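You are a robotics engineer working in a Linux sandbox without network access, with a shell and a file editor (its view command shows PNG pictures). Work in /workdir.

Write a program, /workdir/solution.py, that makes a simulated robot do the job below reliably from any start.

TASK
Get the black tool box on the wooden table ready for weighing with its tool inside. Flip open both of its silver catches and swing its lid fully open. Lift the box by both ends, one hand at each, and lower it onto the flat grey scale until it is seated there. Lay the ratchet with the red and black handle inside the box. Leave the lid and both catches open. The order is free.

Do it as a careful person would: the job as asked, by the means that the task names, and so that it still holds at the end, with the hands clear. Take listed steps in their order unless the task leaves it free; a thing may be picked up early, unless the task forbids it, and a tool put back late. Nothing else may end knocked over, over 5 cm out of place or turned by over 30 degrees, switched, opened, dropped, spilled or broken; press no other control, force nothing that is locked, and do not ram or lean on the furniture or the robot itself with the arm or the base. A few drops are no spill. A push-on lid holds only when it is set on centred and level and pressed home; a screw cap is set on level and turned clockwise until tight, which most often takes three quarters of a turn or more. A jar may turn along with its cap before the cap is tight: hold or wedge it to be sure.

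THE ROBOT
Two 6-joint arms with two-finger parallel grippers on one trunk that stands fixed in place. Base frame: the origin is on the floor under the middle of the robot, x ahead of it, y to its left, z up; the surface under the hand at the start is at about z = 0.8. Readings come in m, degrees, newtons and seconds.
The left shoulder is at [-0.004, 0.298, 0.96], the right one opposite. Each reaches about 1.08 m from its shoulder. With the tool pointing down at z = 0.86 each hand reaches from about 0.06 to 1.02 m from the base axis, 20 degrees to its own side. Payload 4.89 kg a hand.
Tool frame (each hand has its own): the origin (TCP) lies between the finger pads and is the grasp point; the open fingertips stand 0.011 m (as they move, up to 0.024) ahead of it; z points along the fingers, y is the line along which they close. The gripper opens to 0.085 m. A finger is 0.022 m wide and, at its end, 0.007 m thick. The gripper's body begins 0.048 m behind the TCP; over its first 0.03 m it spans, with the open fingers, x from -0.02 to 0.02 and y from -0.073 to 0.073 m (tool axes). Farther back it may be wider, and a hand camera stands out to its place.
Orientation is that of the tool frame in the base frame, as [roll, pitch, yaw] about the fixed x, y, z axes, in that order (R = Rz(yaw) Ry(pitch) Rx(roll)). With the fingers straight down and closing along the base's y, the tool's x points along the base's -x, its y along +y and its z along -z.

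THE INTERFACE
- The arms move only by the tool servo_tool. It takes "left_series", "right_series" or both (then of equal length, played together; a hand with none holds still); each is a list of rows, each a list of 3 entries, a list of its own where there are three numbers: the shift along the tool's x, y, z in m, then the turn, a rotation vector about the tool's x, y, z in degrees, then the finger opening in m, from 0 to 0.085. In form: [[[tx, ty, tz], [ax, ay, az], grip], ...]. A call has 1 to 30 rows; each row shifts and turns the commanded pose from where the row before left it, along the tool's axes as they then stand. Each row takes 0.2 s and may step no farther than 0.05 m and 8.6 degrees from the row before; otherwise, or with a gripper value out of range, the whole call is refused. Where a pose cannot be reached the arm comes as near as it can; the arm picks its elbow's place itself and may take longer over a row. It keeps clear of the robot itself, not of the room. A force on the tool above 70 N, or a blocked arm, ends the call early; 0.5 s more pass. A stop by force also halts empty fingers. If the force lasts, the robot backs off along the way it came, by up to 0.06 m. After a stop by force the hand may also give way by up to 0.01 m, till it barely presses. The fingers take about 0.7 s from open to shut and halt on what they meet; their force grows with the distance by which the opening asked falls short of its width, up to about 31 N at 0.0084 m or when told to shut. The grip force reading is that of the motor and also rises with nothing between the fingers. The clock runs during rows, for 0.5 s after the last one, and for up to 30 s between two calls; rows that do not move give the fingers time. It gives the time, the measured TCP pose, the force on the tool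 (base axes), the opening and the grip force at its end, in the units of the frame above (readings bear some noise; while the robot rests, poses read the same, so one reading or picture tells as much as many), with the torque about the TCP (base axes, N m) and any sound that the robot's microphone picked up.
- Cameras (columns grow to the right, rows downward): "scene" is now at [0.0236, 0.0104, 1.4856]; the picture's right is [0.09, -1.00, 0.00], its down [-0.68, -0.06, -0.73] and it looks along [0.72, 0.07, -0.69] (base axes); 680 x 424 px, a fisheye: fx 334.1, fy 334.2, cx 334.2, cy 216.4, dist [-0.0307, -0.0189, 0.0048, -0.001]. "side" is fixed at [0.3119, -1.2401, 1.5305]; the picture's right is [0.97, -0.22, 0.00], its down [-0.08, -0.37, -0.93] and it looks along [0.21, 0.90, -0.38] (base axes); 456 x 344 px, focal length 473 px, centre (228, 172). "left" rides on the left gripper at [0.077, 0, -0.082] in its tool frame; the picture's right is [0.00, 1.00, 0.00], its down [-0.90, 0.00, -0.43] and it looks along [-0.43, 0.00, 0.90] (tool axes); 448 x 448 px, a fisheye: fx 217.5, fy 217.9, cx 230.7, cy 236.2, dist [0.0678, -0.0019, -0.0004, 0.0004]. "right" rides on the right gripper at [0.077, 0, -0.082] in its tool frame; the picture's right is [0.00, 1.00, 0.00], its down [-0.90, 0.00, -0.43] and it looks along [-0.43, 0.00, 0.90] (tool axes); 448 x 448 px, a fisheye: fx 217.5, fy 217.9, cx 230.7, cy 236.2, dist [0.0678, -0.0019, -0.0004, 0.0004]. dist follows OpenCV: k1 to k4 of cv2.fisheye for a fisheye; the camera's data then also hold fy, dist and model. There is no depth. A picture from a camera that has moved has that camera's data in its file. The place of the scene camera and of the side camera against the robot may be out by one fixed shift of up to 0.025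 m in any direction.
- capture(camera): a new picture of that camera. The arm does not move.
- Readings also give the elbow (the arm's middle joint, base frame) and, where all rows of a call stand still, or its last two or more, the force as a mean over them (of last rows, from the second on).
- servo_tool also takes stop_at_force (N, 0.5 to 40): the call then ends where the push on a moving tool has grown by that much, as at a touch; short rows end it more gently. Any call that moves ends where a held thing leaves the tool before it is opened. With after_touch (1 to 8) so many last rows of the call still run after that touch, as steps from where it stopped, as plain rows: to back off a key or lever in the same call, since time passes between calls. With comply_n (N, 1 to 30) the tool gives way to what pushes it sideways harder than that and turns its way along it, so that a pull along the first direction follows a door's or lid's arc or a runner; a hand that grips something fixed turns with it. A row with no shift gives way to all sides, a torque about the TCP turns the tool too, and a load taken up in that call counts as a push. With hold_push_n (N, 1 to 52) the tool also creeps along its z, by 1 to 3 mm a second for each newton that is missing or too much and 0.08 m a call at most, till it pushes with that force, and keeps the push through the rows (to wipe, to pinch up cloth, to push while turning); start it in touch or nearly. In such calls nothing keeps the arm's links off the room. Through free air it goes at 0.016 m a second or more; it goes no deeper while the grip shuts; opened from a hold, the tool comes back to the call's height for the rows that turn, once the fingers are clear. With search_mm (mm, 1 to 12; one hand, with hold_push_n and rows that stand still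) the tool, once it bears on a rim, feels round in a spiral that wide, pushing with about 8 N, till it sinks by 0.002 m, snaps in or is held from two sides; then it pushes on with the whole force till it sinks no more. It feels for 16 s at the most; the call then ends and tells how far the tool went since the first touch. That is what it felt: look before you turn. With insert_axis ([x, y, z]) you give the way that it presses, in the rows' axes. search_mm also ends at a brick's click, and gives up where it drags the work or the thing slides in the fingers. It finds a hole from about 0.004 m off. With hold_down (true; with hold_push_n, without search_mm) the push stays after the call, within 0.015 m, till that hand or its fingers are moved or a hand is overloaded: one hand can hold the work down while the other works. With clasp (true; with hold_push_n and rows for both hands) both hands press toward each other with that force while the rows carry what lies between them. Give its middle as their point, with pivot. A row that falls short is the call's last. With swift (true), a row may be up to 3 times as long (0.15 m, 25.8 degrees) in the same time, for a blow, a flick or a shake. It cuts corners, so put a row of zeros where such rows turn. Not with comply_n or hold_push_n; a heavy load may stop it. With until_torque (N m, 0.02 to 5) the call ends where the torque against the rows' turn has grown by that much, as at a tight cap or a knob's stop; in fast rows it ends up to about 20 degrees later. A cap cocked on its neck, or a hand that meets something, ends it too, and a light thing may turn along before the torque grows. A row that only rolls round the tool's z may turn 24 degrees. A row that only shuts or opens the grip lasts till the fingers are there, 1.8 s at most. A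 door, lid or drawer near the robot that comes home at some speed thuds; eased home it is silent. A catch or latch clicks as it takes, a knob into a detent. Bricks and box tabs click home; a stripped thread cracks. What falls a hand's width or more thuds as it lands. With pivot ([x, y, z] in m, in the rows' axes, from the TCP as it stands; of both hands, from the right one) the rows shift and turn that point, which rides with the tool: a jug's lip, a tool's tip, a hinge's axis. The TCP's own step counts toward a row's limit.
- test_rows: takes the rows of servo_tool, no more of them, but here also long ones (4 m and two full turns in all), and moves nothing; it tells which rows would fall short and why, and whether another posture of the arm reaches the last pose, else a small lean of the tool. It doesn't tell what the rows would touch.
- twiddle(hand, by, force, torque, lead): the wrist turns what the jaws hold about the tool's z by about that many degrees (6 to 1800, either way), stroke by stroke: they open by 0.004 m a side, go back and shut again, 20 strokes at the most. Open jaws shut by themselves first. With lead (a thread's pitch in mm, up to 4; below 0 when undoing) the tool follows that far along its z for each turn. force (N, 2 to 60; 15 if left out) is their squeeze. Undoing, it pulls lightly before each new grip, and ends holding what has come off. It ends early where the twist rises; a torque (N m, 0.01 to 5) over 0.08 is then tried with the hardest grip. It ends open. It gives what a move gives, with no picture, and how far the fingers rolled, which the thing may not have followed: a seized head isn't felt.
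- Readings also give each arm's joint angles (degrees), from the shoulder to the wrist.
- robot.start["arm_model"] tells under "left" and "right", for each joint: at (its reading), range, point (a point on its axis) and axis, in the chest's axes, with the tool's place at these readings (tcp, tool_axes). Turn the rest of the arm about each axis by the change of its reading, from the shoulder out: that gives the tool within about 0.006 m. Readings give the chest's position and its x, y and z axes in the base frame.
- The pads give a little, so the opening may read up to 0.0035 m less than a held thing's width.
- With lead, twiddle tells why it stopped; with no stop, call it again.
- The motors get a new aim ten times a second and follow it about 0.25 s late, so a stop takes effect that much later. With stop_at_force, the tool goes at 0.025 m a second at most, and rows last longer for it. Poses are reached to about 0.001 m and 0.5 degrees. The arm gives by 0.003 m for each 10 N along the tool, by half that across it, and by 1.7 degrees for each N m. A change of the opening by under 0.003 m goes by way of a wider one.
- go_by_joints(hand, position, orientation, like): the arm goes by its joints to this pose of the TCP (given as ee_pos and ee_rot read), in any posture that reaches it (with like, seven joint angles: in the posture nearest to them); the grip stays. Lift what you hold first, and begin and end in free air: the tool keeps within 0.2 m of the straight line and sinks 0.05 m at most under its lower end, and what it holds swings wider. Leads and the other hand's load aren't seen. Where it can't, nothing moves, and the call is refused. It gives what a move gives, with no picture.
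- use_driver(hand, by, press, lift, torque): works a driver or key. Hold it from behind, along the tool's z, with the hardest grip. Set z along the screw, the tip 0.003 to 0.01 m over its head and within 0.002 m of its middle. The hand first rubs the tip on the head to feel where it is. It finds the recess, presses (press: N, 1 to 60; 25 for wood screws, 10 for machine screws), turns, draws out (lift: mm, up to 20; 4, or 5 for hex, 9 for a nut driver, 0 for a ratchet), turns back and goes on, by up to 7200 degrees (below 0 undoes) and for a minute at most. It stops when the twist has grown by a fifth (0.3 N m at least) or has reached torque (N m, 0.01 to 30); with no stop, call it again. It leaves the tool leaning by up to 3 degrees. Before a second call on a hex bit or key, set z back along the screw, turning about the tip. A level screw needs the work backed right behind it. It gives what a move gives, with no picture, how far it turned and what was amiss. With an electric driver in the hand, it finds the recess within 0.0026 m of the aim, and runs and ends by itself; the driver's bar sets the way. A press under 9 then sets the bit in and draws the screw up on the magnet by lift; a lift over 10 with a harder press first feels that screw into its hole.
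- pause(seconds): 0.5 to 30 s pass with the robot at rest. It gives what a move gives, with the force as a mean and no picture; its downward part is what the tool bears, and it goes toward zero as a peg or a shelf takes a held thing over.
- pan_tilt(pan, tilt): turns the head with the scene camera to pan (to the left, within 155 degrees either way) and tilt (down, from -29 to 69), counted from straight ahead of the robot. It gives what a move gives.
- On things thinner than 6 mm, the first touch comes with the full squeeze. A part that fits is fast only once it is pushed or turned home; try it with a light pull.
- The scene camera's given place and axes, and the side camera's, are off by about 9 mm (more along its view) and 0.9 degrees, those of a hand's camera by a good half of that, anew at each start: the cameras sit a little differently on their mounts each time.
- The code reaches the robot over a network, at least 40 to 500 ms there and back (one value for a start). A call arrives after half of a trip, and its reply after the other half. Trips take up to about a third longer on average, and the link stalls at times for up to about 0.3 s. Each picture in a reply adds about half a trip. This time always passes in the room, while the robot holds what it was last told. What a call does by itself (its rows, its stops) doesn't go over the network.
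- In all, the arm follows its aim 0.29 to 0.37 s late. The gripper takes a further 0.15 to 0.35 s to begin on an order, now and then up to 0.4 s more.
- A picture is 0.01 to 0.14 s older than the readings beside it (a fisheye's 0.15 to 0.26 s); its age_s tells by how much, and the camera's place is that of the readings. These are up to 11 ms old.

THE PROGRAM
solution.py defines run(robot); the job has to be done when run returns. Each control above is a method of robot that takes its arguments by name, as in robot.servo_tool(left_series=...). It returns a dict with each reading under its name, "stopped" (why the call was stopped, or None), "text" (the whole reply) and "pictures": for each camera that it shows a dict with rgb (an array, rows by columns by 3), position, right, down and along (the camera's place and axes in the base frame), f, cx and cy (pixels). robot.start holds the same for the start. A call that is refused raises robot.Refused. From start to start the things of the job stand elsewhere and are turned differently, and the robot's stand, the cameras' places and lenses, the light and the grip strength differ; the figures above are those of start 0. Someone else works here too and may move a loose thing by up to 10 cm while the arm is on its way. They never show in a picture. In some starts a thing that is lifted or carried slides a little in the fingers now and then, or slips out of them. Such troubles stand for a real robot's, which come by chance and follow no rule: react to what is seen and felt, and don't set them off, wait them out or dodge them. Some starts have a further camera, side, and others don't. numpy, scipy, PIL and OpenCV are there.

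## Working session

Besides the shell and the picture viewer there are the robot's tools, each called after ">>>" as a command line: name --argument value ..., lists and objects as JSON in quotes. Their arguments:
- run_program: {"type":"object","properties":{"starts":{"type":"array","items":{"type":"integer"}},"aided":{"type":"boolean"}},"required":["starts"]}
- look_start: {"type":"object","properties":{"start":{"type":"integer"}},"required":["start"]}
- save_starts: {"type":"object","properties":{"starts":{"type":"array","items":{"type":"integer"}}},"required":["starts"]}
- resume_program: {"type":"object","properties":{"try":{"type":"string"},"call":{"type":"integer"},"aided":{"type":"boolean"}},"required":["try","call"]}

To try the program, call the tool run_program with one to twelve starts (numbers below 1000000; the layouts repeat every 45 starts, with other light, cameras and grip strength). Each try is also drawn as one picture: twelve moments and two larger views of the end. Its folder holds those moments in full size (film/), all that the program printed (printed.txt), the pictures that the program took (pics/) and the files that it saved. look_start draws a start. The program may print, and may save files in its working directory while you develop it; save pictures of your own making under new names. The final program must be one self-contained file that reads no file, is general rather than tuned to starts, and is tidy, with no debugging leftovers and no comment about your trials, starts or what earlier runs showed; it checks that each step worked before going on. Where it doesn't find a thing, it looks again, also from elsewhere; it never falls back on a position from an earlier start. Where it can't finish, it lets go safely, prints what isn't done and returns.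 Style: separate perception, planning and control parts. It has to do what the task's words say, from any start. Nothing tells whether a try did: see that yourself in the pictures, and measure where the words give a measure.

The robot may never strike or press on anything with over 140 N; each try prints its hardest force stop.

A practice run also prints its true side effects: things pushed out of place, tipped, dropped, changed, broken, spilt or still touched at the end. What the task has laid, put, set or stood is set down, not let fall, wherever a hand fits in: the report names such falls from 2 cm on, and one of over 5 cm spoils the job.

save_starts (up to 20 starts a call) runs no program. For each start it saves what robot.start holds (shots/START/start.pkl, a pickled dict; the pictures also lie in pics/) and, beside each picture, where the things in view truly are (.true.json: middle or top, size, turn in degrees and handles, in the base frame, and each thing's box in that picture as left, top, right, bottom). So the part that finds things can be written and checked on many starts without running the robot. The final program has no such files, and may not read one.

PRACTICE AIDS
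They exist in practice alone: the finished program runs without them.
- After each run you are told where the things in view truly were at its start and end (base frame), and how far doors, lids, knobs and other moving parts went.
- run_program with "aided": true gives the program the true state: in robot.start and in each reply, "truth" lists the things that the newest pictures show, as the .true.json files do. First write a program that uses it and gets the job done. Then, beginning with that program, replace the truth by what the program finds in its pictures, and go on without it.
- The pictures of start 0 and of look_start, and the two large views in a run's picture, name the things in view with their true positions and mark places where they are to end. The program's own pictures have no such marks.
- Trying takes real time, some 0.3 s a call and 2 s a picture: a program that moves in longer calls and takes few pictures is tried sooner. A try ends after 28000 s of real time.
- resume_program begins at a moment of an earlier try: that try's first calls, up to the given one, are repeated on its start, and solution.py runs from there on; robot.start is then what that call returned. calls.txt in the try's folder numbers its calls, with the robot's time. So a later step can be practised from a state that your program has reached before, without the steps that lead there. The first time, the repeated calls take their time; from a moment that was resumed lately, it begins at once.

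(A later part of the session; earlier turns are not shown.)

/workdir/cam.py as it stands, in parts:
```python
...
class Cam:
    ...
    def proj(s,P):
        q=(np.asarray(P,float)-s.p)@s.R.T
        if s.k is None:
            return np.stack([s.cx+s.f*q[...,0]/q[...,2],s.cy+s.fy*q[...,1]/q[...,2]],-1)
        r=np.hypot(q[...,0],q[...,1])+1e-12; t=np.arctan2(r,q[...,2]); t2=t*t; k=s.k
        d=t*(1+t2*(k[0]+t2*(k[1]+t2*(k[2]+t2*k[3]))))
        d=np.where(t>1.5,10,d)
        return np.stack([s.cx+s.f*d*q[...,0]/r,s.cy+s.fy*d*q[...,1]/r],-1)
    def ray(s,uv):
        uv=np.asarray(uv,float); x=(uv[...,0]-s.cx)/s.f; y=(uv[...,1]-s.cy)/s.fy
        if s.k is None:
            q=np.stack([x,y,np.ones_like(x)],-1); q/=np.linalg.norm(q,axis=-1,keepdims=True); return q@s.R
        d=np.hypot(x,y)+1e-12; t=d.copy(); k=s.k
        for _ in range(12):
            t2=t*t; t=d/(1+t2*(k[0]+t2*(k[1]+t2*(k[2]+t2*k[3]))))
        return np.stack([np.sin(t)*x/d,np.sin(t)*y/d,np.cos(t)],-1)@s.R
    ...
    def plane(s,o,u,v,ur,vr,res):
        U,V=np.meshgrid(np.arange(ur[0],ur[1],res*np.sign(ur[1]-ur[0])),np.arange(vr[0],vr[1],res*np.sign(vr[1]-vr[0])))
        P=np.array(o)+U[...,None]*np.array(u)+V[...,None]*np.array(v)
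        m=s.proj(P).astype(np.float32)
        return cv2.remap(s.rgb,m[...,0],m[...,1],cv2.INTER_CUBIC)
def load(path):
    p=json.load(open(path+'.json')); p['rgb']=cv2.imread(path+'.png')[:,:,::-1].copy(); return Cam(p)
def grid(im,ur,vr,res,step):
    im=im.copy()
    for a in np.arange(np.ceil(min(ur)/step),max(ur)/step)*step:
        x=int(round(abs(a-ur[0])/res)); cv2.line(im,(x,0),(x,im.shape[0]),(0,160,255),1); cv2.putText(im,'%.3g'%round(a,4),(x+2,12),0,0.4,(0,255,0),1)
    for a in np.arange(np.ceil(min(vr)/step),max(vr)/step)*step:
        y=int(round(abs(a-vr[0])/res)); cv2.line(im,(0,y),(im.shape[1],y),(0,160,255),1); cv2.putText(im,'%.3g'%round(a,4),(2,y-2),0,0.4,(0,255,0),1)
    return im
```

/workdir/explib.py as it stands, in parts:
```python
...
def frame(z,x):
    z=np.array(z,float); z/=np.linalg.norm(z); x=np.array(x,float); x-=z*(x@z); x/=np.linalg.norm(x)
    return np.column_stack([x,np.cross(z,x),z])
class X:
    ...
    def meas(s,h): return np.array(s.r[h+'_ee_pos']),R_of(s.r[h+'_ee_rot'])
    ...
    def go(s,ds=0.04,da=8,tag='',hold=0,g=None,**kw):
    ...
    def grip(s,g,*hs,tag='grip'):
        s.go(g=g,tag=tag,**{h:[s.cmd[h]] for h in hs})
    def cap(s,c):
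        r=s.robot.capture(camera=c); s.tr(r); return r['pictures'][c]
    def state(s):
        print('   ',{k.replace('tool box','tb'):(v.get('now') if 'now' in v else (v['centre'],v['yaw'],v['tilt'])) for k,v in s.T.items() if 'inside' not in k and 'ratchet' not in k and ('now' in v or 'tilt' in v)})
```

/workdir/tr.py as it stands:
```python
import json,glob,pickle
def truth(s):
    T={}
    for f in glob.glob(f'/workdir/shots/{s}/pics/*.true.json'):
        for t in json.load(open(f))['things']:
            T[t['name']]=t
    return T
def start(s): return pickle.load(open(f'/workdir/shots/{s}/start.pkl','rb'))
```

View /workdir/pics/a.png

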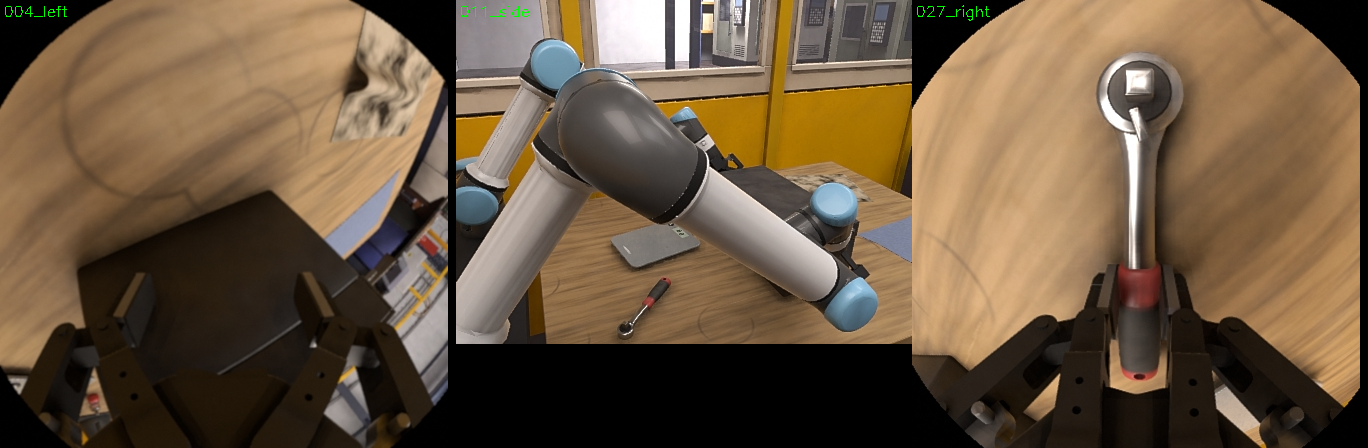

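```bash
cd /workdir; cat > e1.py <<'E'
def run(robot):
    x=X(robot)
    c=np.array([0.677,0.172,0.8]); W=lambda v:c+v
    Rd=frame([0,0,-1],[-1,0,0])
    def both(gx,z,**k): x.go(left=[(W([gx,0.198,z]),Rd)],right=[(W([gx,-0.198,z]),Rd)],**k)
    for gx in (0.04,0.055):
        both(gx,0.17,tag='pre'); both(gx,0.105,ds=0.015,tag='in',hold=3); x.grip(0,'left','right')
        both(gx,0.125,ds=0.005,tag='lift',hold=3); x.state()
        both(gx,0.145,ds=0.005,tag='lift',hold=20); x.state()
        both(gx,0.105,ds=0.005,tag='down',hold=3); x.grip(0.04,'left','right'); x.state()
    both(0.03,0.3,tag='up')
    x.go(right=[([0.4,-0.35,1.2],Rd)],tag='park')
    robot.pan_tilt(pan=55,tilt=25)
    R=frame([0,1,-0.6],[0,0,1])
    x.go(left=[([0.55,0.35,1.2],frame([0,0,-1],[0,1,0])),([0.55,0.4,1.15],R)],g=0,tag='turn'); x.cap('left')
    for px,pz in ((0.55,1.0),(0.55,1.1),(0.55,1.2),(0.55,1.28),(0.45,1.1),(0.4,1.1),(0.35,1.1)):
        x.go(left=[([px,0.52,pz],R)],tag='at',hold=2)
        x.go(left=[([px,0.68,pz],R)],ds=0.006,tag='probe',stop_at_force=3)
        print('   corner',x.meas('left')[0]+R@[-0.011,0,0.024])
        x.go(left=[([px,0.52,pz],R)],tag='back')
    x.go(left=[([0.3,0.2,1.1],frame([0,0,-1],[0,1,0]))],tag='away');x.cap('scene')
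E
cat explib.py e1.py > solution.py
```

```text
(no output)
```

>>> resume_program --try "runs/005_start31" --call 43 --aided true

```text
start 31: the program ran to its end; ended at 190 s after 42 calls; force stops 0; side effects: none; picture: runs/009_start31/film.png
truly, at the start (base frame, m): left tool box catch middle [0.564, 0.299, 0.918], turned to 0.0 degrees (shut 0.0, open 80.0); right tool box catch middle [0.566, 0.043, 0.918], turned to 0.0 degrees (shut 0.0, open 80.0); tool box lid middle [0.672, 0.172, 0.952], turned to -0.0 degrees (shut 0.0, open 105.0); tool box middle [0.676, 0.172, 0.86], turned 0.0 degrees; parts scale middle [0.416, 0.079, 0.809], turned 173.0 degrees; ratchet middle [0.409, -0.338, 0.816], turned -133.0 degrees
truly, at the end (base frame, m): left tool box catch middle [0.567, 0.321, 0.887], turned to 80.0 degrees (shut 0.0, open 80.0); right tool box catch middle [0.567, 0.024, 0.887], turned to 80.0 degrees (shut 0.0, open 80.0); tool box lid middle [0.836, 0.173, 1.015], turned to 105.0 degrees (shut 0.0, open 105.0); tool box middle [0.677, 0.173, 0.86], turned 0.0 degrees; parts scale middle [0.416, 0.079, 0.809], turned 173.0 degrees; ratchet middle [0.409, -0.338, 0.816], turned -133.0 degrees; inside of the tool box top [0.677, 0.173, 0.803], turned 0.0 degrees; parts scale tare button middle [0.371, 0.171, 0.819], slid to -0.0 (shut 0.0, open 0.002)
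truly, parts that move: left tool box catch turns from 0 (shut) to 80 (open) degrees: 0 at the start, 0 to 80 on the way, 80 at the end; right tool box catch turns from 0 (shut) to 80 (open) degrees: 0 at the start, 0 to 80 on the way, 80 at the end; tool box lid turns from 0 (shut) to 105 (open) degrees: -0 at the start, -0 to 105 on the way, 105 at the end; parts scale tare button slides from 0 (shut) to 2 (open) mm: -0 at the start, -0 to -0 on the way, -0 at the end
h as was asked; the commanded pose now lies on the row's line, as far along as the tool got"]
   corner [0.5501 0.6246 1.176 ]
back t 155.1 | left p[0.5503 0.5206 1.2009] e[0.3 0.6 0.9] F[0.1, -0.6, -0.1] M[0.01, -0.05, 0.01] w0.0 g17.3 []
at t 156.9 | left p[0.5492 0.5209 1.2805] e[-0.8  0.9  0.5] F[-0.36, 0.1, 0.34] M[-0.01, -0.03, 0.03] w0.0 g17.2 []
probe t 162.2 | left p[0.5509 0.6221 1.2806] e[0. 0. 0.] F[0.4, -1.5, 0.1] M[-0.02, 0.01, -0.02] w0.0 g17.1 ["stopped in row 19 (left hand): the force on the tool changed by as much as was asked; the commanded pose now lies on the row's line, as far along as the tool got"]
   corner [0.5509 0.637  1.2588]
back t 163.7 | left p[0.5493 0.52   1.2803] e[-0.7  0.   0.3] F[0.5, 0.6, 0.2] M[0.01, 0.02, 0.01] w0.0 g17.0 []
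at t 166.1 | left p[0.4478 0.5205 1.1009] e[-2.2  0.5  0.9] F[0.02, -0.14, -0.38] M[0.0, -0.01, 0.04] w0.0 g16.9 []
probe t 170.9 | left p[0.4487 0.612  1.0992] e[0. 0. 0.] F[0.8, -0.7, 0.8] M[0.04, 0.0, -0.02] w0.0 g16.8 ["stopped in row 18 (left hand): the force on the tool changed by as much as was asked; the commanded pose now lies on the row's line, as far along as the tool got"]
   corner [0.4487 0.6269 1.0774]
back t 172.3 | left p[0.4491 0.5183 1.0989] e[-0.9 -1.7 -1.1] F[-0.1, 0.3, -0.1] M[0.02, 0.0, 0.01] w0.0 g17.0 []
at t 173.9 | left p[0.3983 0.5194 1.0994] e[-1.7 -0.6 -0.6] F[-0.67, -0.01, -0.24] M[0.02, -0.02, -0.03] w0.0 g16.4 []
probe t 177.9 | left p[0.3995 0.5891 1.1001] e[0. 0. 0.] F[1.0, -1.4, 0.7] M[0.02, -0.01, -0.01] w0.0 g16.9 ["stopped in row 14 (left hand): the force on the tool changed by as much as was asked; the commanded pose now lies on the row's line, as far along as the tool got"]
   corner [0.3995 0.604  1.0783]
back t 179.1 | left p[0.3995 0.5191 1.0998] e[-0.5 -0.9 -0.2] F[0.0, -0.1, 0.2] M[0.0, 0.01, -0.01] w0.0 g17.0 []
at t 180.7 | left p[0.3507 0.5206 1.0991] e[ 0.7  0.6 -0.9] F[-0.64, -0.06, -0.14] M[-0.01, 0.0, -0.02] w0.0 g17.1 []
probe t 185.5 | left p[0.3502 0.6119 1.0995] e[0. 0. 0.] F[0.4, -1.0, 0.1] M[0.02, 0.0, 0.0] w0.0 g17.1 ["stopped in row 18 (left hand): the force on the tool changed by as much as was asked; the commanded pose now lies on the row's line, as far along as the tool got"]
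   corner [0.3502 0.6268 1.0777]
back t 186.9 | left p[0.3495 0.5208 1.0979] e[-0.5  0.8 -2.1] F[0.0, -0.3, 0.1] M[0.01, -0.01, 0.03] w0.0 g16.4 []
away t 189.6 | left p[0.2996 0.2018 1.0994] e[-0.4  1.8 -0.6] F[0.5, 0.3, 0.5] M[0.03, 0.02, 0.02] w0.0 g17.4 []
```

```bash
cd /workdir; grep -E "^(lift|grip|down|    \{|   corner)" runs/009_start31/printed.txt | sed -e "s/'parts scale'.*//" -e "s/'left tb catch'/L/; s/'right tb catch'/R/" -e 's/p\[[^]]*\]//g' | cut -c1-220; cat > g2.py <<'E'
from cam import *
import glob
P='runs/009_start31/pics/'
fs=sorted(glob.glob(P+'*scene.png')); c=load(fs[-1][:-4])
ur=(-0.1,1.7);vr=(1.7,0.6)
A=grid(c.plane([0,0.63,0],[1,0,0],[0,0,1],ur,vr,0.002),ur,vr,0.002,0.2)
c=load('runs/005_start31/pics/000_left'); ur=(0.8,-0.6);vr=(1.2,0.1)
B=grid(c.plane([0,0,0.8],[0,1,0],[1,0,0],ur,vr,0.002),ur,vr,0.002,0.1)
cv2.imwrite('pics/a.png',np.hstack([A[:550],B[:550]])[:,:,::-1])
E
python3 g2.py
```

```text
grip t 85.7 | left  e[ 0.6 -0.3 -0.6] F[0.07, -0.24, 0.01] M[0.0, -0.15, 0.05] w0.0041 g18.5 | right  e[ 0.5  0.1 -0.4] F[-0.17, -1.79, 0.11] M[-0.09, 0.17, 0.1] w0.0037 g18.3 []
lift t 88.1 | left  e[ 1.   1.1 -0.8] F[-0.1, 2.46, -11.22] M[0.03, 0.09, 0.07] w0.0041 g18.0 | right  e[ 0.4  1.4 -1.3] F[-0.58, -2.64, -11.04] M[-0.02, 0.0, 0.05] w0.0037 g18.4 []
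    {L: 80.0, R: 80.0, 'tb lid': 105.0, 'tb': ([0.677, 0.173, 0.88], 0.0, 0), 
lift t 93.9 | left  e[ 1.2  1.2 -0.2] F[0.04, 3.79, -12.88] M[0.77, 0.1, 0.01] w0.0059 g19.8 | right  e[ 0.9  1.5 -4.8] F[-0.08, -3.66, -3.24] M[-0.06, 0.01, 0.07] w0.0037 g18.6 []
    {L: 80.0, R: 80.0, 'tb lid': 105.0, 'tb': ([0.677, 0.178, 0.88], 0.0, 6), 
down t 97.1 | left  e[0.3 2.7 2.6] F[0.43, 4.78, -10.12] M[0.05, 0.04, 0.05] w0.0041 g18.0 | right  e[ 1.4  2.9 10. ] F[-0.16, 1.43, 17.57] M[0.0, 0.03, 0.03] w0.0037 g17.6 []
grip t 99.2 | left  e[0.5 2.9 2.3] F[-0.22, 0.24, -2.89] M[0.01, 0.0, -0.03] w0.0402 g0.1 | right  e[ 1.4  3.  10. ] F[-0.38, -0.29, -0.14] M[0.0, 0.01, -0.01] w0.0401 g0.1 []
    {L: 80.0, R: 80.0, 'tb lid': 105.0, 'tb': ([0.677, 0.175, 0.86], 0.0, 0), 
grip t 104.4 | left  e[-0.1  1.7  1.4] F[-0.25, 1.85, 0.16] M[0.0, -0.22, 0.02] w0.004 g17.9 | right  e[0.2 2.2 1.7] F[0.3, 0.13, 0.38] M[0.01, 0.15, -0.03] w0.0039 g18.1 []
lift t 106.8 | left  e[0.5 0.5 0. ] F[0.09, 3.44, -10.95] M[0.08, -0.13, -0.01] w0.004 g17.7 | right  e[ 1.1  1.1 -0.6] F[-0.27, -3.64, -10.89] M[-0.04, -0.15, 0.05] w0.0039 g18.1 []
    {L: 80.0, R: 80.0, 'tb lid': 105.0, 'tb': ([0.678, 0.173, 0.876], 0.0, 2), 
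lift t 112.6 | left  e[0.3 0.5 0.2] F[-0.16, 2.09, -11.24] M[0.06, -0.16, 0.02] w0.004 g18.5 | right  e[0.6 0.6 0.2] F[-0.03, -2.09, -11.13] M[-0.07, -0.08, 0.02] w0.0039 g18.4 []
    {L: 80.0, R: 80.0, 'tb lid': 105.0, 'tb': ([0.68, 0.173, 0.892], 0.0, 6), 
down t 115.8 | left  e[1.  0.4 3.2] F[-0.56, 2.65, -7.86] M[0.09, 0.15, -0.03] w0.004 g18.3 | right  e[0.7 0.6 3.3] F[1.25, -2.28, -5.42] M[-0.03, 0.07, 0.01] w0.0039 g18.0 []
grip t 117.9 | left  e[0.8 0.  3.6] F[0.2, 0.0, -2.39] M[-0.01, 0.02, -0.03] w0.04 g0.1 | right  e[0.7 0.6 3.4] F[-0.44, -0.36, -1.84] M[-0.02, 0.0, 0.01] w0.04 g0.1 []
    {L: 80.0, R: 80.0, 'tb lid': 105.0, 'tb': ([0.677, 0.173, 0.86], 0.0, 0), 
   corner [0.5501 0.627  0.9784]
   corner [0.5494 0.6269 1.0779]
   corner [0.5501 0.6246 1.176 ]
   corner [0.5509 0.637  1.2588]
   corner [0.4487 0.6269 1.0774]
   corner [0.3995 0.604  1.0783]
   corner [0.3502 0.6268 1.0777]
```

View /workdir/pics/a.png

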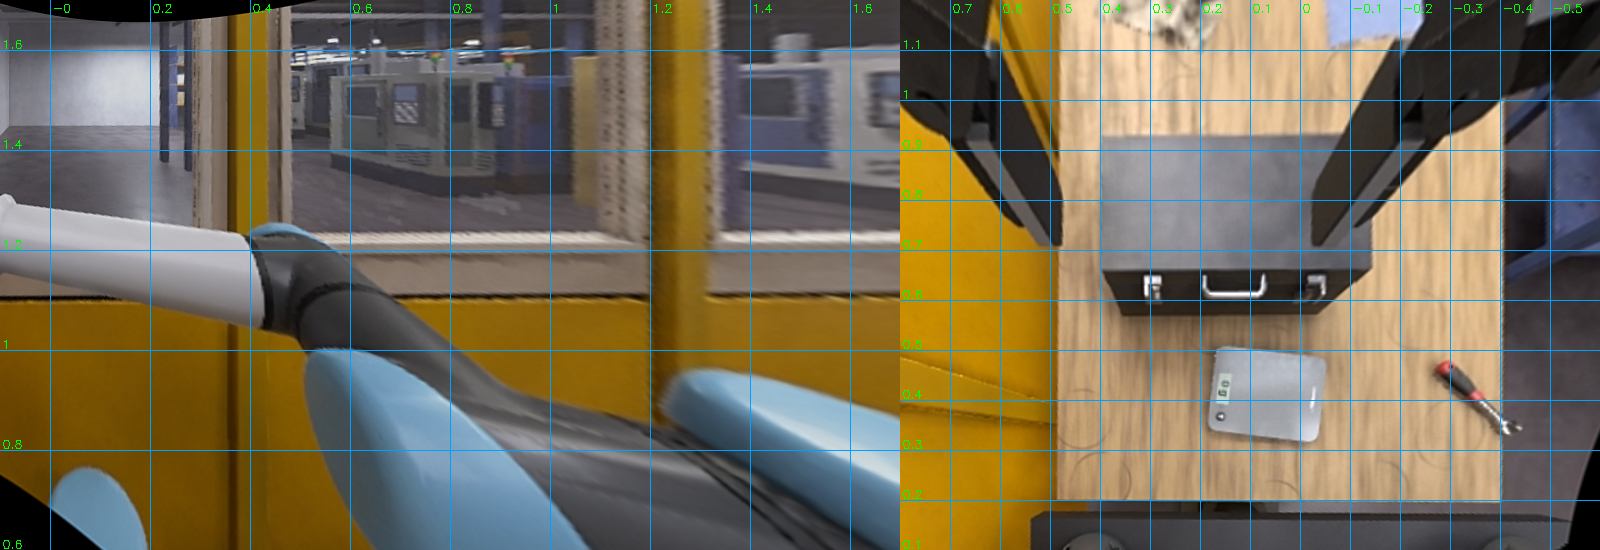

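```bash
cd /workdir; cat > g3.py <<'E'
from cam import *
from tr import *
np.set_printoptions(precision=2,suppress=True,linewidth=200)
def feat(v):
    v=np.log(v.astype(float)+8); return np.stack([v[...,0]-v[...,1],v[...,1]-v[...,2],v.mean(-1)],-1)
def Rz(d): a=np.radians(d); return np.array([[np.cos(a),-np.sin(a),0],[np.sin(a),np.cos(a),0],[0,0,1]])
out={}
for s in range(60):
    if s==36: continue
    T=truth(s); d=start(s)
    for cn in ('scene','left','right'):
        c=Cam(d['pictures'][cn])
        def samp(t,pts):
            P=np.array(t['centre'][:2]+[0.8])+np.array(pts)@Rz(t['yaw']).T; uv=c.proj(P).round().astype(int)
            ok=(uv[:,0]>=0)&(uv[:,0]<c.rgb.shape[1])&(uv[:,1]>=0)&(uv[:,1]<c.rgb.shape[0])
            return np.median(feat(c.rgb[uv[ok,1],uv[ok,0]]),0) if ok.any() else np.full(3,np.nan)
        g=lambda a,b,z:[[x,y,z] for x in np.linspace(-a,a,7) for y in np.linspace(-b,b,7)]
        w=samp(T['ratchet'],g(0.1,0.08,0)); 
        out.setdefault((cn,'wood'),[]).append(w)
        out.setdefault((cn,'scale-w'),[]).append(samp(T['parts scale'],g(0.06,0.08,0.018))-w)
        if cn=='scene':
            out.setdefault((cn,'lid-w'),[]).append(samp(T['tool box'],g(0.08,0.17,0.163))-w)
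            out.setdefault((cn,'side-w'),[]).append(samp(T['tool box'],g(0.08,0.17,0.01))-w)
        if s not in (8,17,18,53): out.setdefault((cn,'fence-w'),[]).append(samp({'centre':[0.7,0.85,0],'yaw':0},g(0.1,0.05,0))-w)
for k,v in out.items(): print(k,*np.nanpercentile(v,[0,5,50,95,100],axis=0))
E
python3 g3.py 2>/dev/null; python3 -c "
from cam import *
from tr import *
ims=[start(s)['pictures']['side']['rgb'] for s in (8,18,36,12)]
cv2.imwrite('pics/a.png',np.hstack(ims)[:,:,::-1])
print([start(s)['pictures']['scene']['position'] for s in (0,12,13,36)])
print([(start(s)['left_ee_pos'],start(s)['right_ee_pos']) for s in (1,15,36,12)])
"
```

```text
('scene', 'wood') [0.09 0.08 4.41] [0.13 0.19 4.77] [0.18 0.27 5.01] [0.24 0.34 5.16] [0.29 0.36 5.24]
('scene', 'scale-w') [-0.23 -0.32 -0.08] [-0.2  -0.31 -0.04] [-0.17 -0.25  0.1 ] [-0.15 -0.21  0.48] [-0.12 -0.06  0.81]
('scene', 'lid-w') [-0.16 -0.31 -0.51] [-0.16 -0.3  -0.37] [-0.14 -0.26 -0.22] [-0.12 -0.23 -0.03] [-0.09 -0.07  0.07]
('scene', 'side-w') [-0.14 -0.31 -1.48] [-0.14 -0.27 -1.43] [-0.04 -0.13 -1.16] [ 0.02 -0.02 -0.22] [ 0.07  0.13 -0.12]
('scene', 'fence-w') [ 0.14  2.06 -1.09] [ 0.15  2.17 -1.04] [ 0.16  2.46 -0.91] [ 0.18  2.64 -0.72] [ 0.2   2.79 -0.67]
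('left', 'wood') [0.11 0.09 4.41] [0.16 0.23 4.76] [0.2  0.29 5.  ] [0.25 0.34 5.2 ] [0.33 0.37 5.27]
('left', 'scale-w') [-0.19 -0.32 -0.04] [-0.19 -0.31  0.  ] [-0.17 -0.27  0.1 ] [-0.16 -0.23  0.26] [-0.14 -0.09  0.87]
('left', 'fence-w') [ 0.09  0.58 -1.02] [ 0.14  2.27 -0.97] [ 0.16  2.54 -0.89] [ 0.17  2.72 -0.62] [ 0.18  2.87 -0.27]
('right', 'wood') [0.1  0.05 3.63] [0.12 0.22 4.73] [0.19 0.28 5.02] [0.23 0.33 5.21] [0.25 0.34 5.38]
('right', 'scale-w') [-0.19 -0.28 -1.15] [-0.18 -0.28 -0.17] [-0.17 -0.25  0.02] [-0.13 -0.21  0.22] [-0.05 -0.    1.39]
('right', 'fence-w') [-0.07 -0.19 -1.2 ] [ 0.13  2.27 -1.04] [ 0.15  2.54 -0.91] [ 0.17  2.75 -0.79] [ 0.24  2.89 -0.6 ]
[array([0.0236, 0.0104, 1.4856]), array([-0.0035, -0.0184,  1.456 ]), array([0.0116, 0.0501, 1.4849]), array([ 0.0302, -0.0465,  1.5193])]
[([0.3857, 0.2762, 1.3068], [0.3832, -0.0622, 1.2599]), ([0.4284, 0.3611, 1.2949], [0.4108, -0.5281, 1.2596]), ([0.3843, -0.0536, 1.2597], [0.4437, -0.5057, 1.2866]), ([0.3881, -0.0018, 1.2595], [0.3329, -0.3376, 1.3624])]
```

View /workdir/pics/a.png

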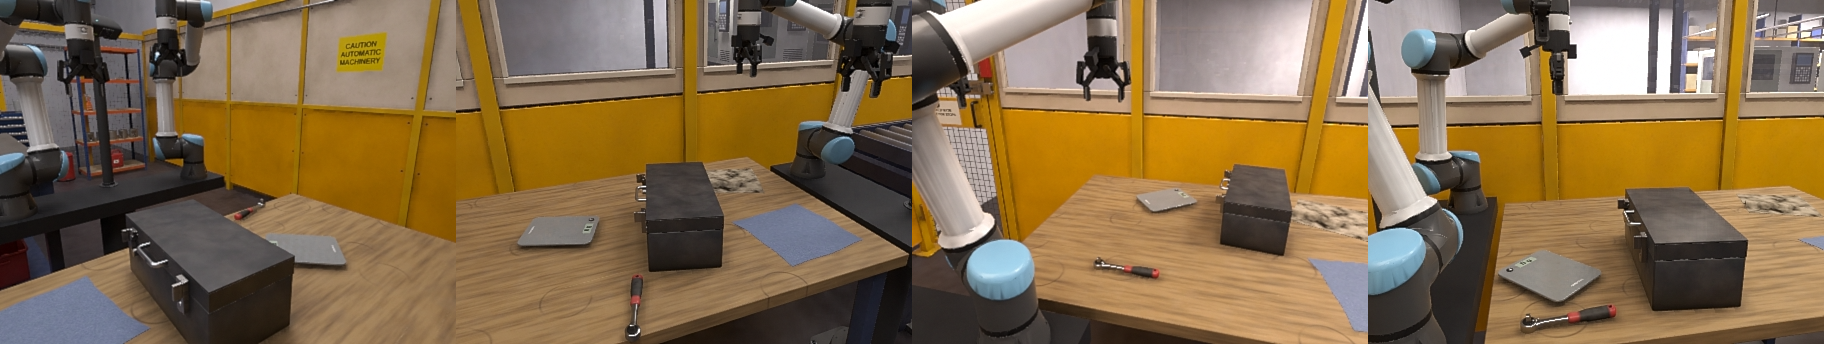

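```bash
cd /workdir; cat > g4.py <<'E'
from cam import *
from tr import *
from scipy.spatial.transform import Rotation as Rot
np.set_printoptions(precision=4,suppress=True,linewidth=200)
ims=[];I=[]
for s in range(60):
    d=start(s)
    for h in ('left','right'):
        c=Cam(d['pictures'][h]); R=Rot.from_euler('xyz',d[h+'_ee_rot'],degrees=True).as_matrix(); p=np.array(d[h+'_ee_pos'])
        I.append([c.f,c.cx,c.cy,*c.k[:2],*(R.T@(c.p-p)),*(c.R@R)[2]])
        c.R=c.R@R; c.p=R.T@(c.p-p)
        if s==0: ref=c
        U,V=np.meshgrid(np.arange(80,380,0.2),np.arange(255,375,0.2)); m=c.proj(ref.p+ref.ray(np.stack([U,V],-1))).astype(np.float32)
        im=cv2.remap(c.rgb,m[...,0],m[...,1],cv2.INTER_CUBIC)
        if s==14 and h=='right': one=im;oc=c
        ims.append(im)
I=np.array(I); print(I.mean(0),I.std(0))
M=np.median(np.array(ims[:80]),0).astype(np.uint8)
def draw(im):
    im=(255*(im/255.)**0.6).astype(np.uint8)
    for sy in (1,-1):
        for y in (0.0425,0.0495):
            P=np.array([[0.011,sy*y,-0.026],[0.011,sy*y,0.011],[-0.011,sy*y,0.011],[-0.011,sy*y,-0.026]])
            uv=(ref.proj(P)-[80,255])*5; cv2.polylines(im,[uv.round().astype(np.int32)],True,(0,255,0) if y<0.045 else (255,0,0),1)
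    return im
cv2.imwrite('pics/a.png',np.vstack([draw(M),draw(one)])[:,:,::-1])
E
python3 g4.py
```

```text
[217.5    230.7    236.2      0.0678  -0.0019   0.0769   0.      -0.0815  -0.4303   0.0001   0.9027] [0.     0.     0.     0.     0.     0.0004 0.0002 0.0008 0.0009 0.001  0.0004]
```

View /workdir/pics/a.png

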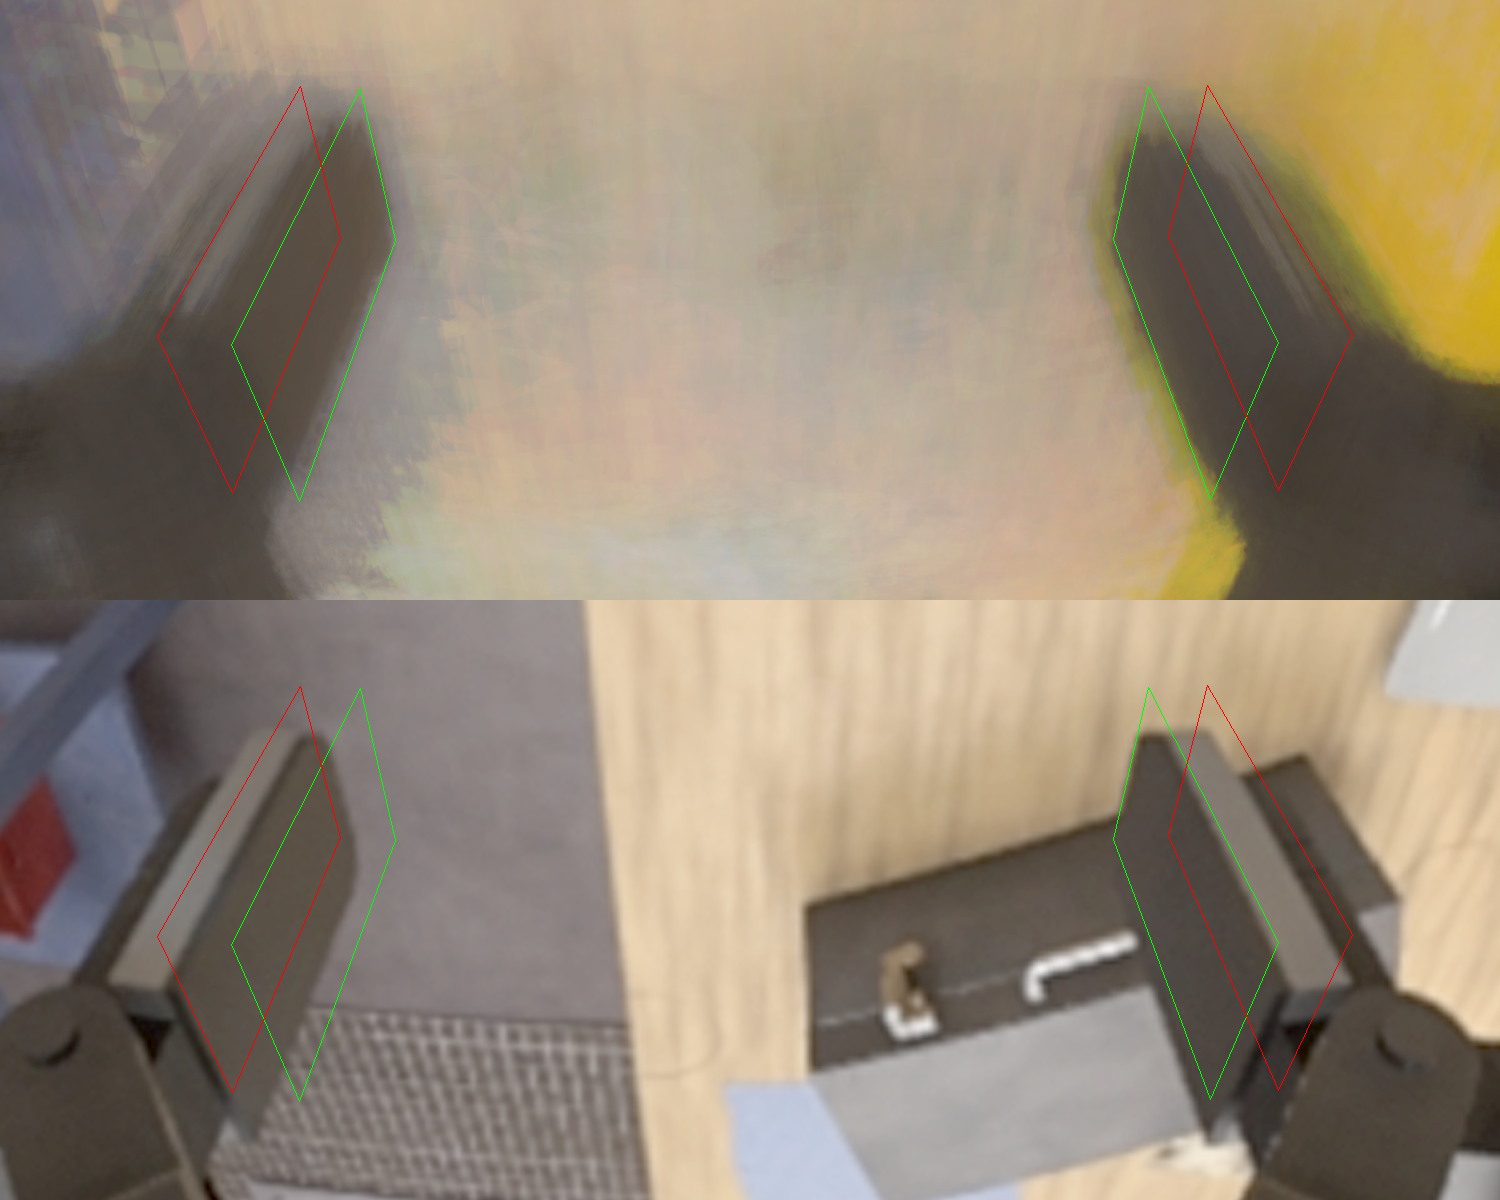

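```bash
mkdir -p /workdir/src; cd /workdir/src; cat > p0_common.py <<'E'
"""Open a tool box, lay a ratchet in it and set it on a scale with both hands.

The file has five parts: shapes and geometry, perception, planning, control
and the job itself. Poses are 4 x 4 matrices in the base frame, lengths are
metres and angles are degrees unless a name or a comment says otherwise.
"""
import itertools
from dataclasses import dataclass, field, replace

import cv2
import numpy as np
from scipy.spatial.transform import Rotation

# =============================================================================
# Shapes and geometry
# =============================================================================

HANDS = ("left", "right")
X, Y, Z = np.eye(3)

TABLE_Z = 0.8
TABLE_HALF = (0.65, 0.45)       # the fence runs along the table's +y edge
FENCE_GAP = 0.133               # from that edge to the fence's panels
POST_GAP = 0.110                # and to its posts
POSTS = (-0.45, 0.38)           # where these stand along the edge

# Box frame: origin under the middle of its floor, catches toward -x.
BOX_HALF = (0.1, 0.2)
BOX_RIM = 0.12
BOX_TOP = 0.163
BOX_WALL = 0.004
BOX_WEIGHT = 22.0
HINGE = np.array([0.102, 0.0, 0.121])
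LID_OPEN = 105.0
LID_BAR = np.array([-0.128, 0.0, 0.141])
OPEN_BALANCE = 0.043            # x of the open box's centre of mass

# Scale frame: origin on the table under its middle.
SCALE_HALF = (0.085, 0.11)
SCALE_TOP = 0.018
TARE = np.array([0.055, -0.086, SCALE_TOP])
TARE_RADIUS = 0.010

# Ratchet frame: origin on the table under its middle, head toward +x.
RATCHET_HALF = (0.1, 0.017)
RATCHET_TOP = 0.032

FULL_OPENING = 0.085


class Setback(Exception):
    """A step did not work out; the job looks again and goes on from there."""


def unit(v):
    v = np.asarray(v, float)
    return v / np.linalg.norm(v, axis=-1, keepdims=True)


def pose(place=(0.0, 0.0, 0.0), turn=np.eye(3)):
    """Poses from places (..., 3) and rotations (..., 3, 3)."""
    place, turn = np.asarray(place, float), np.asarray(turn, float)
    out = np.zeros(np.broadcast_shapes(place.shape[:-1], turn.shape[:-2]) + (4, 4))
    out[..., :3, :3], out[..., :3, 3], out[..., 3, 3] = turn, place, 1.0
    return out


def about(axis, angle):
    """Rotations by one or many angles about an axis."""
    angle = np.radians(np.asarray(angle, float))
    turns = Rotation.from_rotvec(angle.reshape(-1, 1) * unit(axis)).as_matrix()
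    return turns.reshape(angle.shape + (3, 3))


def aimed(z_axis, x_hint):
    """Rotations with the given z axis and their x axis nearest to the hint."""
    z_axis, x_hint = np.broadcast_arrays(unit(z_axis), np.asarray(x_hint, float))
    y_axis = unit(np.cross(z_axis, x_hint))
    return np.stack([np.cross(y_axis, z_axis), y_axis, z_axis], -1)


def flat_pose(x, y, yaw, z=TABLE_Z):
    return pose(np.stack(np.broadcast_arrays(x, y, z), -1), about(Z, yaw))


def yaw_of(frame):
    return np.degrees(np.arctan2(frame[..., 1, 0], frame[..., 0, 0]))


def wrapped(angle):
    return (angle + 180.0) % 360.0 - 180.0


def inverse(frame):
    back = np.swapaxes(frame[..., :3, :3], -1, -2)
    return pose(-(back @ frame[..., :3, 3:])[..., 0], back)


def apply(frame, points):
    """Points (..., n, 3) or one point (3,), taken out of frames (..., 4, 4)."""
    points = np.asarray(points, float)
    if points.ndim == 1:
        return frame[..., :3, :3] @ points + frame[..., :3, 3]
    return points @ np.swapaxes(frame[..., :3, :3], -1, -2) + frame[..., None, :3, 3]


def shifted(frame, by):
    """The frame moved by a vector given in the axes of its parent."""
    return pose(frame[..., :3, 3] + by, frame[..., :3, :3])


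def backed(tool, by):
    """The tool drawn back along its fingers."""
    return shifted(tool, -by * tool[..., :3, 2])


def apart(a, b):
    """Distance and angle between two poses."""
    turn = Rotation.from_matrix(a[:3, :3].T @ b[:3, :3]).magnitude()
    return np.linalg.norm(a[:3, 3] - b[:3, 3]), np.degrees(turn)


def between(a, b, shares):
    """Poses on the straight way from a to b."""
    shares = np.asarray(shares, float)[:, None]
    turn = Rotation.from_matrix(a[:3, :3].T @ b[:3, :3]).as_rotvec()
    return pose(a[:3, 3] + shares * (b[:3, 3] - a[:3, 3]),
                a[:3, :3] @ Rotation.from_rotvec(shares * turn).as_matrix())


def steps_between(a, b, length, angle):
    distance, turn = apart(a, b)
    return max(1, int(np.ceil(max(distance / length, turn / angle))))


def filled(waypoints, length=0.025, angle=8.0):
    """The waypoints with poses added so that no step is longer than given."""
    out = [waypoints[0][None]]
    for a, b in zip(waypoints, waypoints[1:]):
        count = steps_between(a, b, length, angle)
        out.append(between(a, b, np.arange(1, count + 1) / count))
    return np.concatenate(out)


def swung(angle):
    """What turns the shut lid to this angle, in the box frame."""
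    turn = about(Y, angle)
    return pose(HINGE - turn @ HINGE, turn)


@dataclass
class Block:
    """A cuboid: the pose of its middle and its half sizes."""
    frame: np.ndarray
    half: np.ndarray

    @classmethod
    def spanning(cls, xs, ys, zs):
        ends = np.array([xs, ys, zs], float)
        return cls(pose(ends.mean(1)), np.abs(ends[:, 1] - ends[:, 0]) / 2)

    def placed(self, frame):
        return Block(frame @ self.frame, self.half)

    def distance(self, points):
        """Signed distance of points from the surface."""
        over = np.abs(apply(inverse(self.frame), points)) - self.half
        x, y, z = over[..., 0], over[..., 1], over[..., 2]
        outside = np.sqrt(np.maximum(x, 0) ** 2 + np.maximum(y, 0) ** 2 + np.maximum(z, 0) ** 2)
        return outside + np.minimum(np.maximum(np.maximum(x, y), z), 0)

    def hides(self, eye, points, inset=0.002):
        """Whether the block lies between the eye and each point."""
        into = inverse(self.frame)
        start = apply(into, eye)
        way = apply(into, points) - start + 1e-9
        half = np.maximum(self.half - inset, 1e-4)
        low, high = (-half - start) / way, (half - start) / way
        enter, leave = np.minimum(low, high).max(-1), np.maximum(low, high).min(-1)
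        return (enter < leave) & (enter < 1) & (leave > 0)

    def surface_points(self, spacing=0.04):
        axes = [np.linspace(-h, h, max(2, int(np.ceil(2 * h / spacing)) + 1)) for h in self.half]
        grid = np.stack(np.meshgrid(*axes), -1).reshape(-1, 3)
        return apply(self.frame, grid[(np.abs(grid) > self.half - 1e-9).any(1)])


def slab(half, zs):
    return Block.spanning((-half[0], half[0]), (-half[1], half[1]), zs)


BODY = slab(BOX_HALF, (0.0, BOX_RIM))
LID = slab(BOX_HALF, (BOX_RIM, BOX_TOP))
SHUT_BOX = slab(BOX_HALF, (0.0, BOX_TOP))
LID_HANDLE = Block.spanning((-0.134, -0.1), (-0.05, 0.05), (0.135, 0.147))
SCALE = slab(SCALE_HALF, (0.0, SCALE_TOP))
RATCHET = slab(RATCHET_HALF, (0.0, RATCHET_TOP))


def catch_block(side, is_open):
    ys, zs = ((0.11, 0.184), (0.07, 0.113)) if is_open else ((0.108, 0.139), (0.08, 0.153))
    return Block.spanning((-0.133, -0.1), side * np.array(ys), zs)


def wall_blocks():
    """The floor and the four walls of the box's body, by name."""
    (dx, dy), zs = BOX_HALF, (0.0, BOX_RIM)
    return {
        "floor": slab(BOX_HALF, (0.0, BOX_WALL)),
        "front": Block.spanning((-dx, BOX_WALL - dx), (-dy, dy), zs),
        "back": Block.spanning((dx - BOX_WALL, dx), (-dy, dy), zs),
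        "end+1": Block.spanning((-dx, dx), (dy - BOX_WALL, dy), zs),
        "end-1": Block.spanning((-dx, dx), (-dy, BOX_WALL - dy), zs),
    }


@dataclass
class World:
    """What is known of the things: their poses and how far the job has come."""
    table: np.ndarray = None
    box: np.ndarray = None
    scale: np.ndarray = None
    ratchet: np.ndarray = None
    open_catches: frozenset = frozenset()
    lid: float = 0.0
    ratchet_inside: bool = False
    on_scale: bool = False
    bare: object = None         # tells for points whether the table is bare there

    def box_blocks(self, without=()):
        """The parts of the box by which things may bump, in the box frame."""
        parts = wall_blocks() if self.lid else {"body": BODY}
        parts["lid"] = LID.placed(swung(self.lid))
        parts["handle"] = LID_HANDLE.placed(swung(self.lid))
        for side in (1, -1):
            parts[f"catch{side:+d}"] = catch_block(side, side in self.open_catches)
        return [block for name, block in parts.items() if name not in without]

    def fence_blocks(self):
        if self.table is None:
            return []
        edge, zs = TABLE_HALF[1], (-0.8, 2.0)
        blocks = [Block.spanning((-3, 3), (edge + FENCE_GAP, 2), zs)]
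        blocks += [Block.spanning((x - 0.05, x + 0.05), (edge + POST_GAP, 2), zs) for x in POSTS]
        return [block.placed(self.table) for block in blocks]

    def loose_blocks(self, without=()):
        """The scale and the ratchet, in the base frame."""
        things = (("scale", SCALE, self.scale), ("ratchet", RATCHET, self.ratchet))
        return [block.placed(frame) for name, block, frame in things
                if frame is not None and name not in without]


def fingertip(opening):
    """How far the fingertips stand ahead of the TCP at this opening."""
    return np.sqrt(0.057 ** 2 - (opening / 2 - 0.006) ** 2) - 0.0328


def hand_spheres(opening):
    """Spheres (x, y, z, radius, room wanted) that fill a hand; its camera comes last."""
    half, tip = opening / 2, fingertip(opening)
    finger = [(x, half + 0.0035, tip - back, 0.004, 0.001)
              for x in (-0.007, 0.007) for back in (0.004, 0.019, 0.034)]
    finger += [(0.0, half + 0.012, tip - 0.038, 0.011, 0.002)]
    finger += [(x, half + 0.009, tip - 0.047, 0.008, 0.002) for x in (-0.012, 0.012)]
    finger += [(x, half + 0.023, tip - 0.054, 0.011, 0.003) for x in (-0.009, 0.009)]
    finger += [(0.0, 0.053 + 0.16 * half, -0.064 - 0.5 * half, 0.015, 0.004),
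               (0.0, 0.018, -0.075, 0.023, 0.004)]
    spheres = finger + [(x, -y, z, radius, room) for x, y, z, radius, room in finger]
    spheres += [(0.0, 0.0, z, 0.041, 0.006) for z in (-0.115, -0.15, -0.195)]
    spheres += [(0.05, 0.0, -0.11, 0.02, 0.006), (0.082, 0.0, -0.093, 0.028, 0.006)]
    return np.array(spheres)


class Arm:
    """Closed-form kinematics of one arm (elbow up, wrist unflipped) and its bulk."""

    LINK_RADII = np.array([0.06] * 3 + [0.052] * 4 + [0.062] * 3 + [0.044] * 5 + [0.045] * 6)
    LINK_ROOM = 0.01

    def __init__(self, hand, reading):
        model = reading["arm_model"][hand]
        points, axes = np.array(model["point"]), np.array(model["axis"])
        normal = unit(axes[1])

        def across(a, b):
            return np.linalg.norm(np.cross(b - a, normal))

        self.hand = hand
        self.side = 1 if hand == "left" else -1
        self.shoulder = points[0] + reading["chest position"]
        self.upper = across(points[1], points[3])
        self.fore = across(points[3], points[4])
        self.offset = abs((points[5] - points[0]) @ normal)
        self.wrist = (points[6] - points[5]) @ axes[5] * self.side
        self.tool = np.linalg.norm(model["tcp"] - points[5] - self.side * self.wrist * axes[5])
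        self.limits = np.array(model["range"])[[0, 1, 3, 4, 5, 6]]
        self.limits[4] = (20.0, 160.0)

    def _plane(self, heading):
        zero = np.zeros_like(heading)
        return (np.stack([np.cos(heading), np.sin(heading), zero], -1),
                np.stack([-np.sin(heading), np.cos(heading), zero], -1))

    def joints(self, tool):
        """Joint angles for tool poses, and the slack (m) left to reach and joint ends."""
        fingers = tool[..., :3, 2]
        centre = tool[..., :3, 3] - self.tool * fingers - self.shoulder
        radius = np.hypot(centre[..., 0], centre[..., 1])
        heading = np.arctan2(centre[..., 1], centre[..., 0])
        heading = heading + self.side * np.arcsin(np.minimum(self.offset / (radius + 1e-9), 1))
        ahead, normal = self._plane(heading)
        bend = np.arccos(np.clip(-self.side * (fingers * normal).sum(-1), -1, 1))
        pitch = np.arctan2(-(fingers * ahead).sum(-1), -fingers[..., 2])
        out = (centre * ahead).sum(-1) - self.wrist * np.cos(pitch)
        up = centre[..., 2] + self.wrist * np.sin(pitch)
        span = np.hypot(out, up)
        elbow = np.arccos(np.clip((span ** 2 - self.upper ** 2 - self.fore ** 2)
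                                  / (2 * self.upper * self.fore), -1, 1))
        lean = np.arctan2(out, up) - np.arctan2(self.fore * np.sin(elbow),
                                                self.upper + self.fore * np.cos(elbow))
        axis = np.cos(pitch)[..., None] * ahead - np.sin(pitch)[..., None] * Z
        roll = np.arctan2(-self.side * (axis * tool[..., :3, 1]).sum(-1),
                          -(axis * tool[..., :3, 0]).sum(-1))
        angles = np.degrees(np.stack(
            [-self.side * heading, lean, elbow, lean + elbow - pitch, bend, roll], -1))
        to_ends = np.minimum(angles - self.limits[:, 0], self.limits[:, 1] - angles).min(-1)
        slack = np.minimum(self.upper + self.fore - 0.008 - span, 0.003 * (to_ends - 5))
        return angles, np.minimum(slack, radius - self.offset - 0.04)

    def _skeleton(self, angles):
        q = np.radians(angles)
        ahead, normal = self._plane(-self.side * q[..., 0])
        q = q[..., None]
        lean, reach = q[..., 1, :], q[..., 1, :] + q[..., 2, :]
        pitch = reach - q[..., 3, :]
        elbow = self.shoulder + self.upper * (np.sin(lean) * ahead + np.cos(lean) * Z)
        wrist = elbow + self.fore * (np.sin(reach) * ahead + np.cos(reach) * Z)
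        axis = np.cos(pitch) * ahead - np.sin(pitch) * Z
        inward = -self.side * normal
        fingers = (-np.sin(q[..., 4, :]) * (np.sin(pitch) * ahead + np.cos(pitch) * Z)
                   + np.cos(q[..., 4, :]) * inward)
        return elbow, wrist, inward, axis, fingers

    def tool_pose(self, angles):
        _, wrist, inward, axis, fingers = self._skeleton(angles)
        roll = np.radians(angles[..., 5:6])
        x_axis = -np.cos(roll) * axis + self.side * np.sin(roll) * np.cross(fingers, axis)
        place = wrist + self.offset * inward + self.wrist * axis + self.tool * fingers
        return pose(place, aimed(fingers, x_axis))

    def spheres(self, tool, opening, angles=None):
        """Centres (..., n, 3), radii and wanted room of spheres that fill the arm."""
        if angles is None:
            angles = self.joints(tool)[0]
        elbow, wrist, inward, axis, fingers = self._skeleton(angles)
        root = self.shoulder + 0 * elbow
        corner = wrist + self.offset * inward
        links = [root - 0.1 * Z, root, root + 0.15 * inward]
        links += [root + 0.138 * inward + s * (elbow - root) for s in (0.2, 0.4, 0.6, 0.8)]
        links += [elbow + s * inward for s in (0.15, 0.08, 0.01)]
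        links += [elbow + 0.007 * inward + s * (wrist - elbow) for s in (0.2, 0.38, 0.55, 0.7, 0.85)]
        links += [wrist - 0.018 * inward, wrist + 0.055 * inward, corner - 0.015 * axis,
                  corner + 0.05 * axis, corner + self.wrist * axis - 0.02 * fingers,
                  corner + self.wrist * axis + 0.02 * fingers]
        hand = hand_spheres(opening)
        centres = np.concatenate([np.stack(links, -2), apply(tool, hand[:, :3])], -2)
        room = np.concatenate([np.full(len(links), self.LINK_ROOM), hand[:, 4]])
        return centres, np.concatenate([self.LINK_RADII, hand[:, 3]]), room


def tool_of(reading, hand):
    turn = Rotation.from_euler("xyz", reading[hand + "_ee_rot"], degrees=True)
    return pose(reading[hand + "_ee_pos"], turn.as_matrix())
E
cd ..; cat > t_kin.py <<'E'
exec(open('src/p0_common.py').read())
from tr import *
np.set_printoptions(precision=4,suppress=True,linewidth=200)
for s in (0,1,15):
    d=start(s)
    for h in HANDS:
        a=Arm(h,d); T=tool_of(d,h); q,sl=a.joints(T)
        print(np.array([a.upper,a.fore,a.offset,a.wrist,a.tool]),q.round(1),d[h+'_joint angles'],apart(a.tool_pose(q),T))
a=Arm('left',d); q=np.array([-23.5, -3.8, 117.6, 106.7, 77.3, -118.6]); T=a.tool_pose(q); print(T[:3,3],Rotation.from_matrix(T[:3,:3]).as_euler('xyz',degrees=True),a.joints(T))
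c,r,_=a.spheres(T,0.085); print((c[:,1]+r).max())
E
python3 t_kin.py; sed -n 177p runs/004_start6/printed.txt
```

```text
[0.425  0.392  0.134  0.1    0.2421] [27.7 -5.6 74.9 69.3 90.  27.7] [27.7, -5.6, 0.0, 74.9, 69.3, 90.0, 27.7] (np.float64(3.0078126480197014e-10), np.float64(7.22655387707069e-15))
[0.425  0.392  0.134  0.1    0.2421] [14.3 -6.9 79.1 72.3 90.  14.3] [14.3, -6.9, 0.0, 79.1, 72.3, 90.0, 14.3] (np.float64(3.02491088362363e-10), np.float64(3.4575595282335773e-15))
[0.425 0.392 0.134 0.1   0.242] [  1.7 -16.1  78.7  62.6  90.    1.7] [1.7, -16.1, 0.0, 78.7, 62.5, 90.0, 1.7] (np.float64(3.764767023098736e-10), np.float64(3.511964491218787e-15))
[0.425  0.3919 0.134  0.1    0.2421] [31.8 -1.6 74.2 72.8 90.  31.8] [31.8, -1.5, 0.0, 74.2, 72.8, 90.0, 31.8] (np.float64(2.783438778299067e-10), np.float64(1.9259722304426643e-14))
[0.425  0.392  0.134  0.1    0.2421] [-12.  -14.6  79.6  65.   90.  -12. ] [-12.0, -14.6, 0.0, 79.6, 65.0, 90.0, -12.0] (np.float64(3.5919973000682853e-10), np.float64(2.8414035637271435e-15))
[0.425 0.392 0.134 0.1   0.242] [-38.5 -17.3  87.   69.8  90.  -38.5] [-38.5, -17.2, 0.0, 87.0, 69.7, 90.0, -38.5] (np.float64(3.651939403259157e-10), np.float64(1.767616497161642e-14))
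[0.502  0.4079 0.9793] [-179.758    14.5194   85.7219] (array([ -23.5,   -3.8,  117.6,  106.7,   77.3, -118.6]), np.float64(0.12420000003021735))
0.6132016355582425
left_ee_pos: [0.5022, 0.4083, 0.9791]
```

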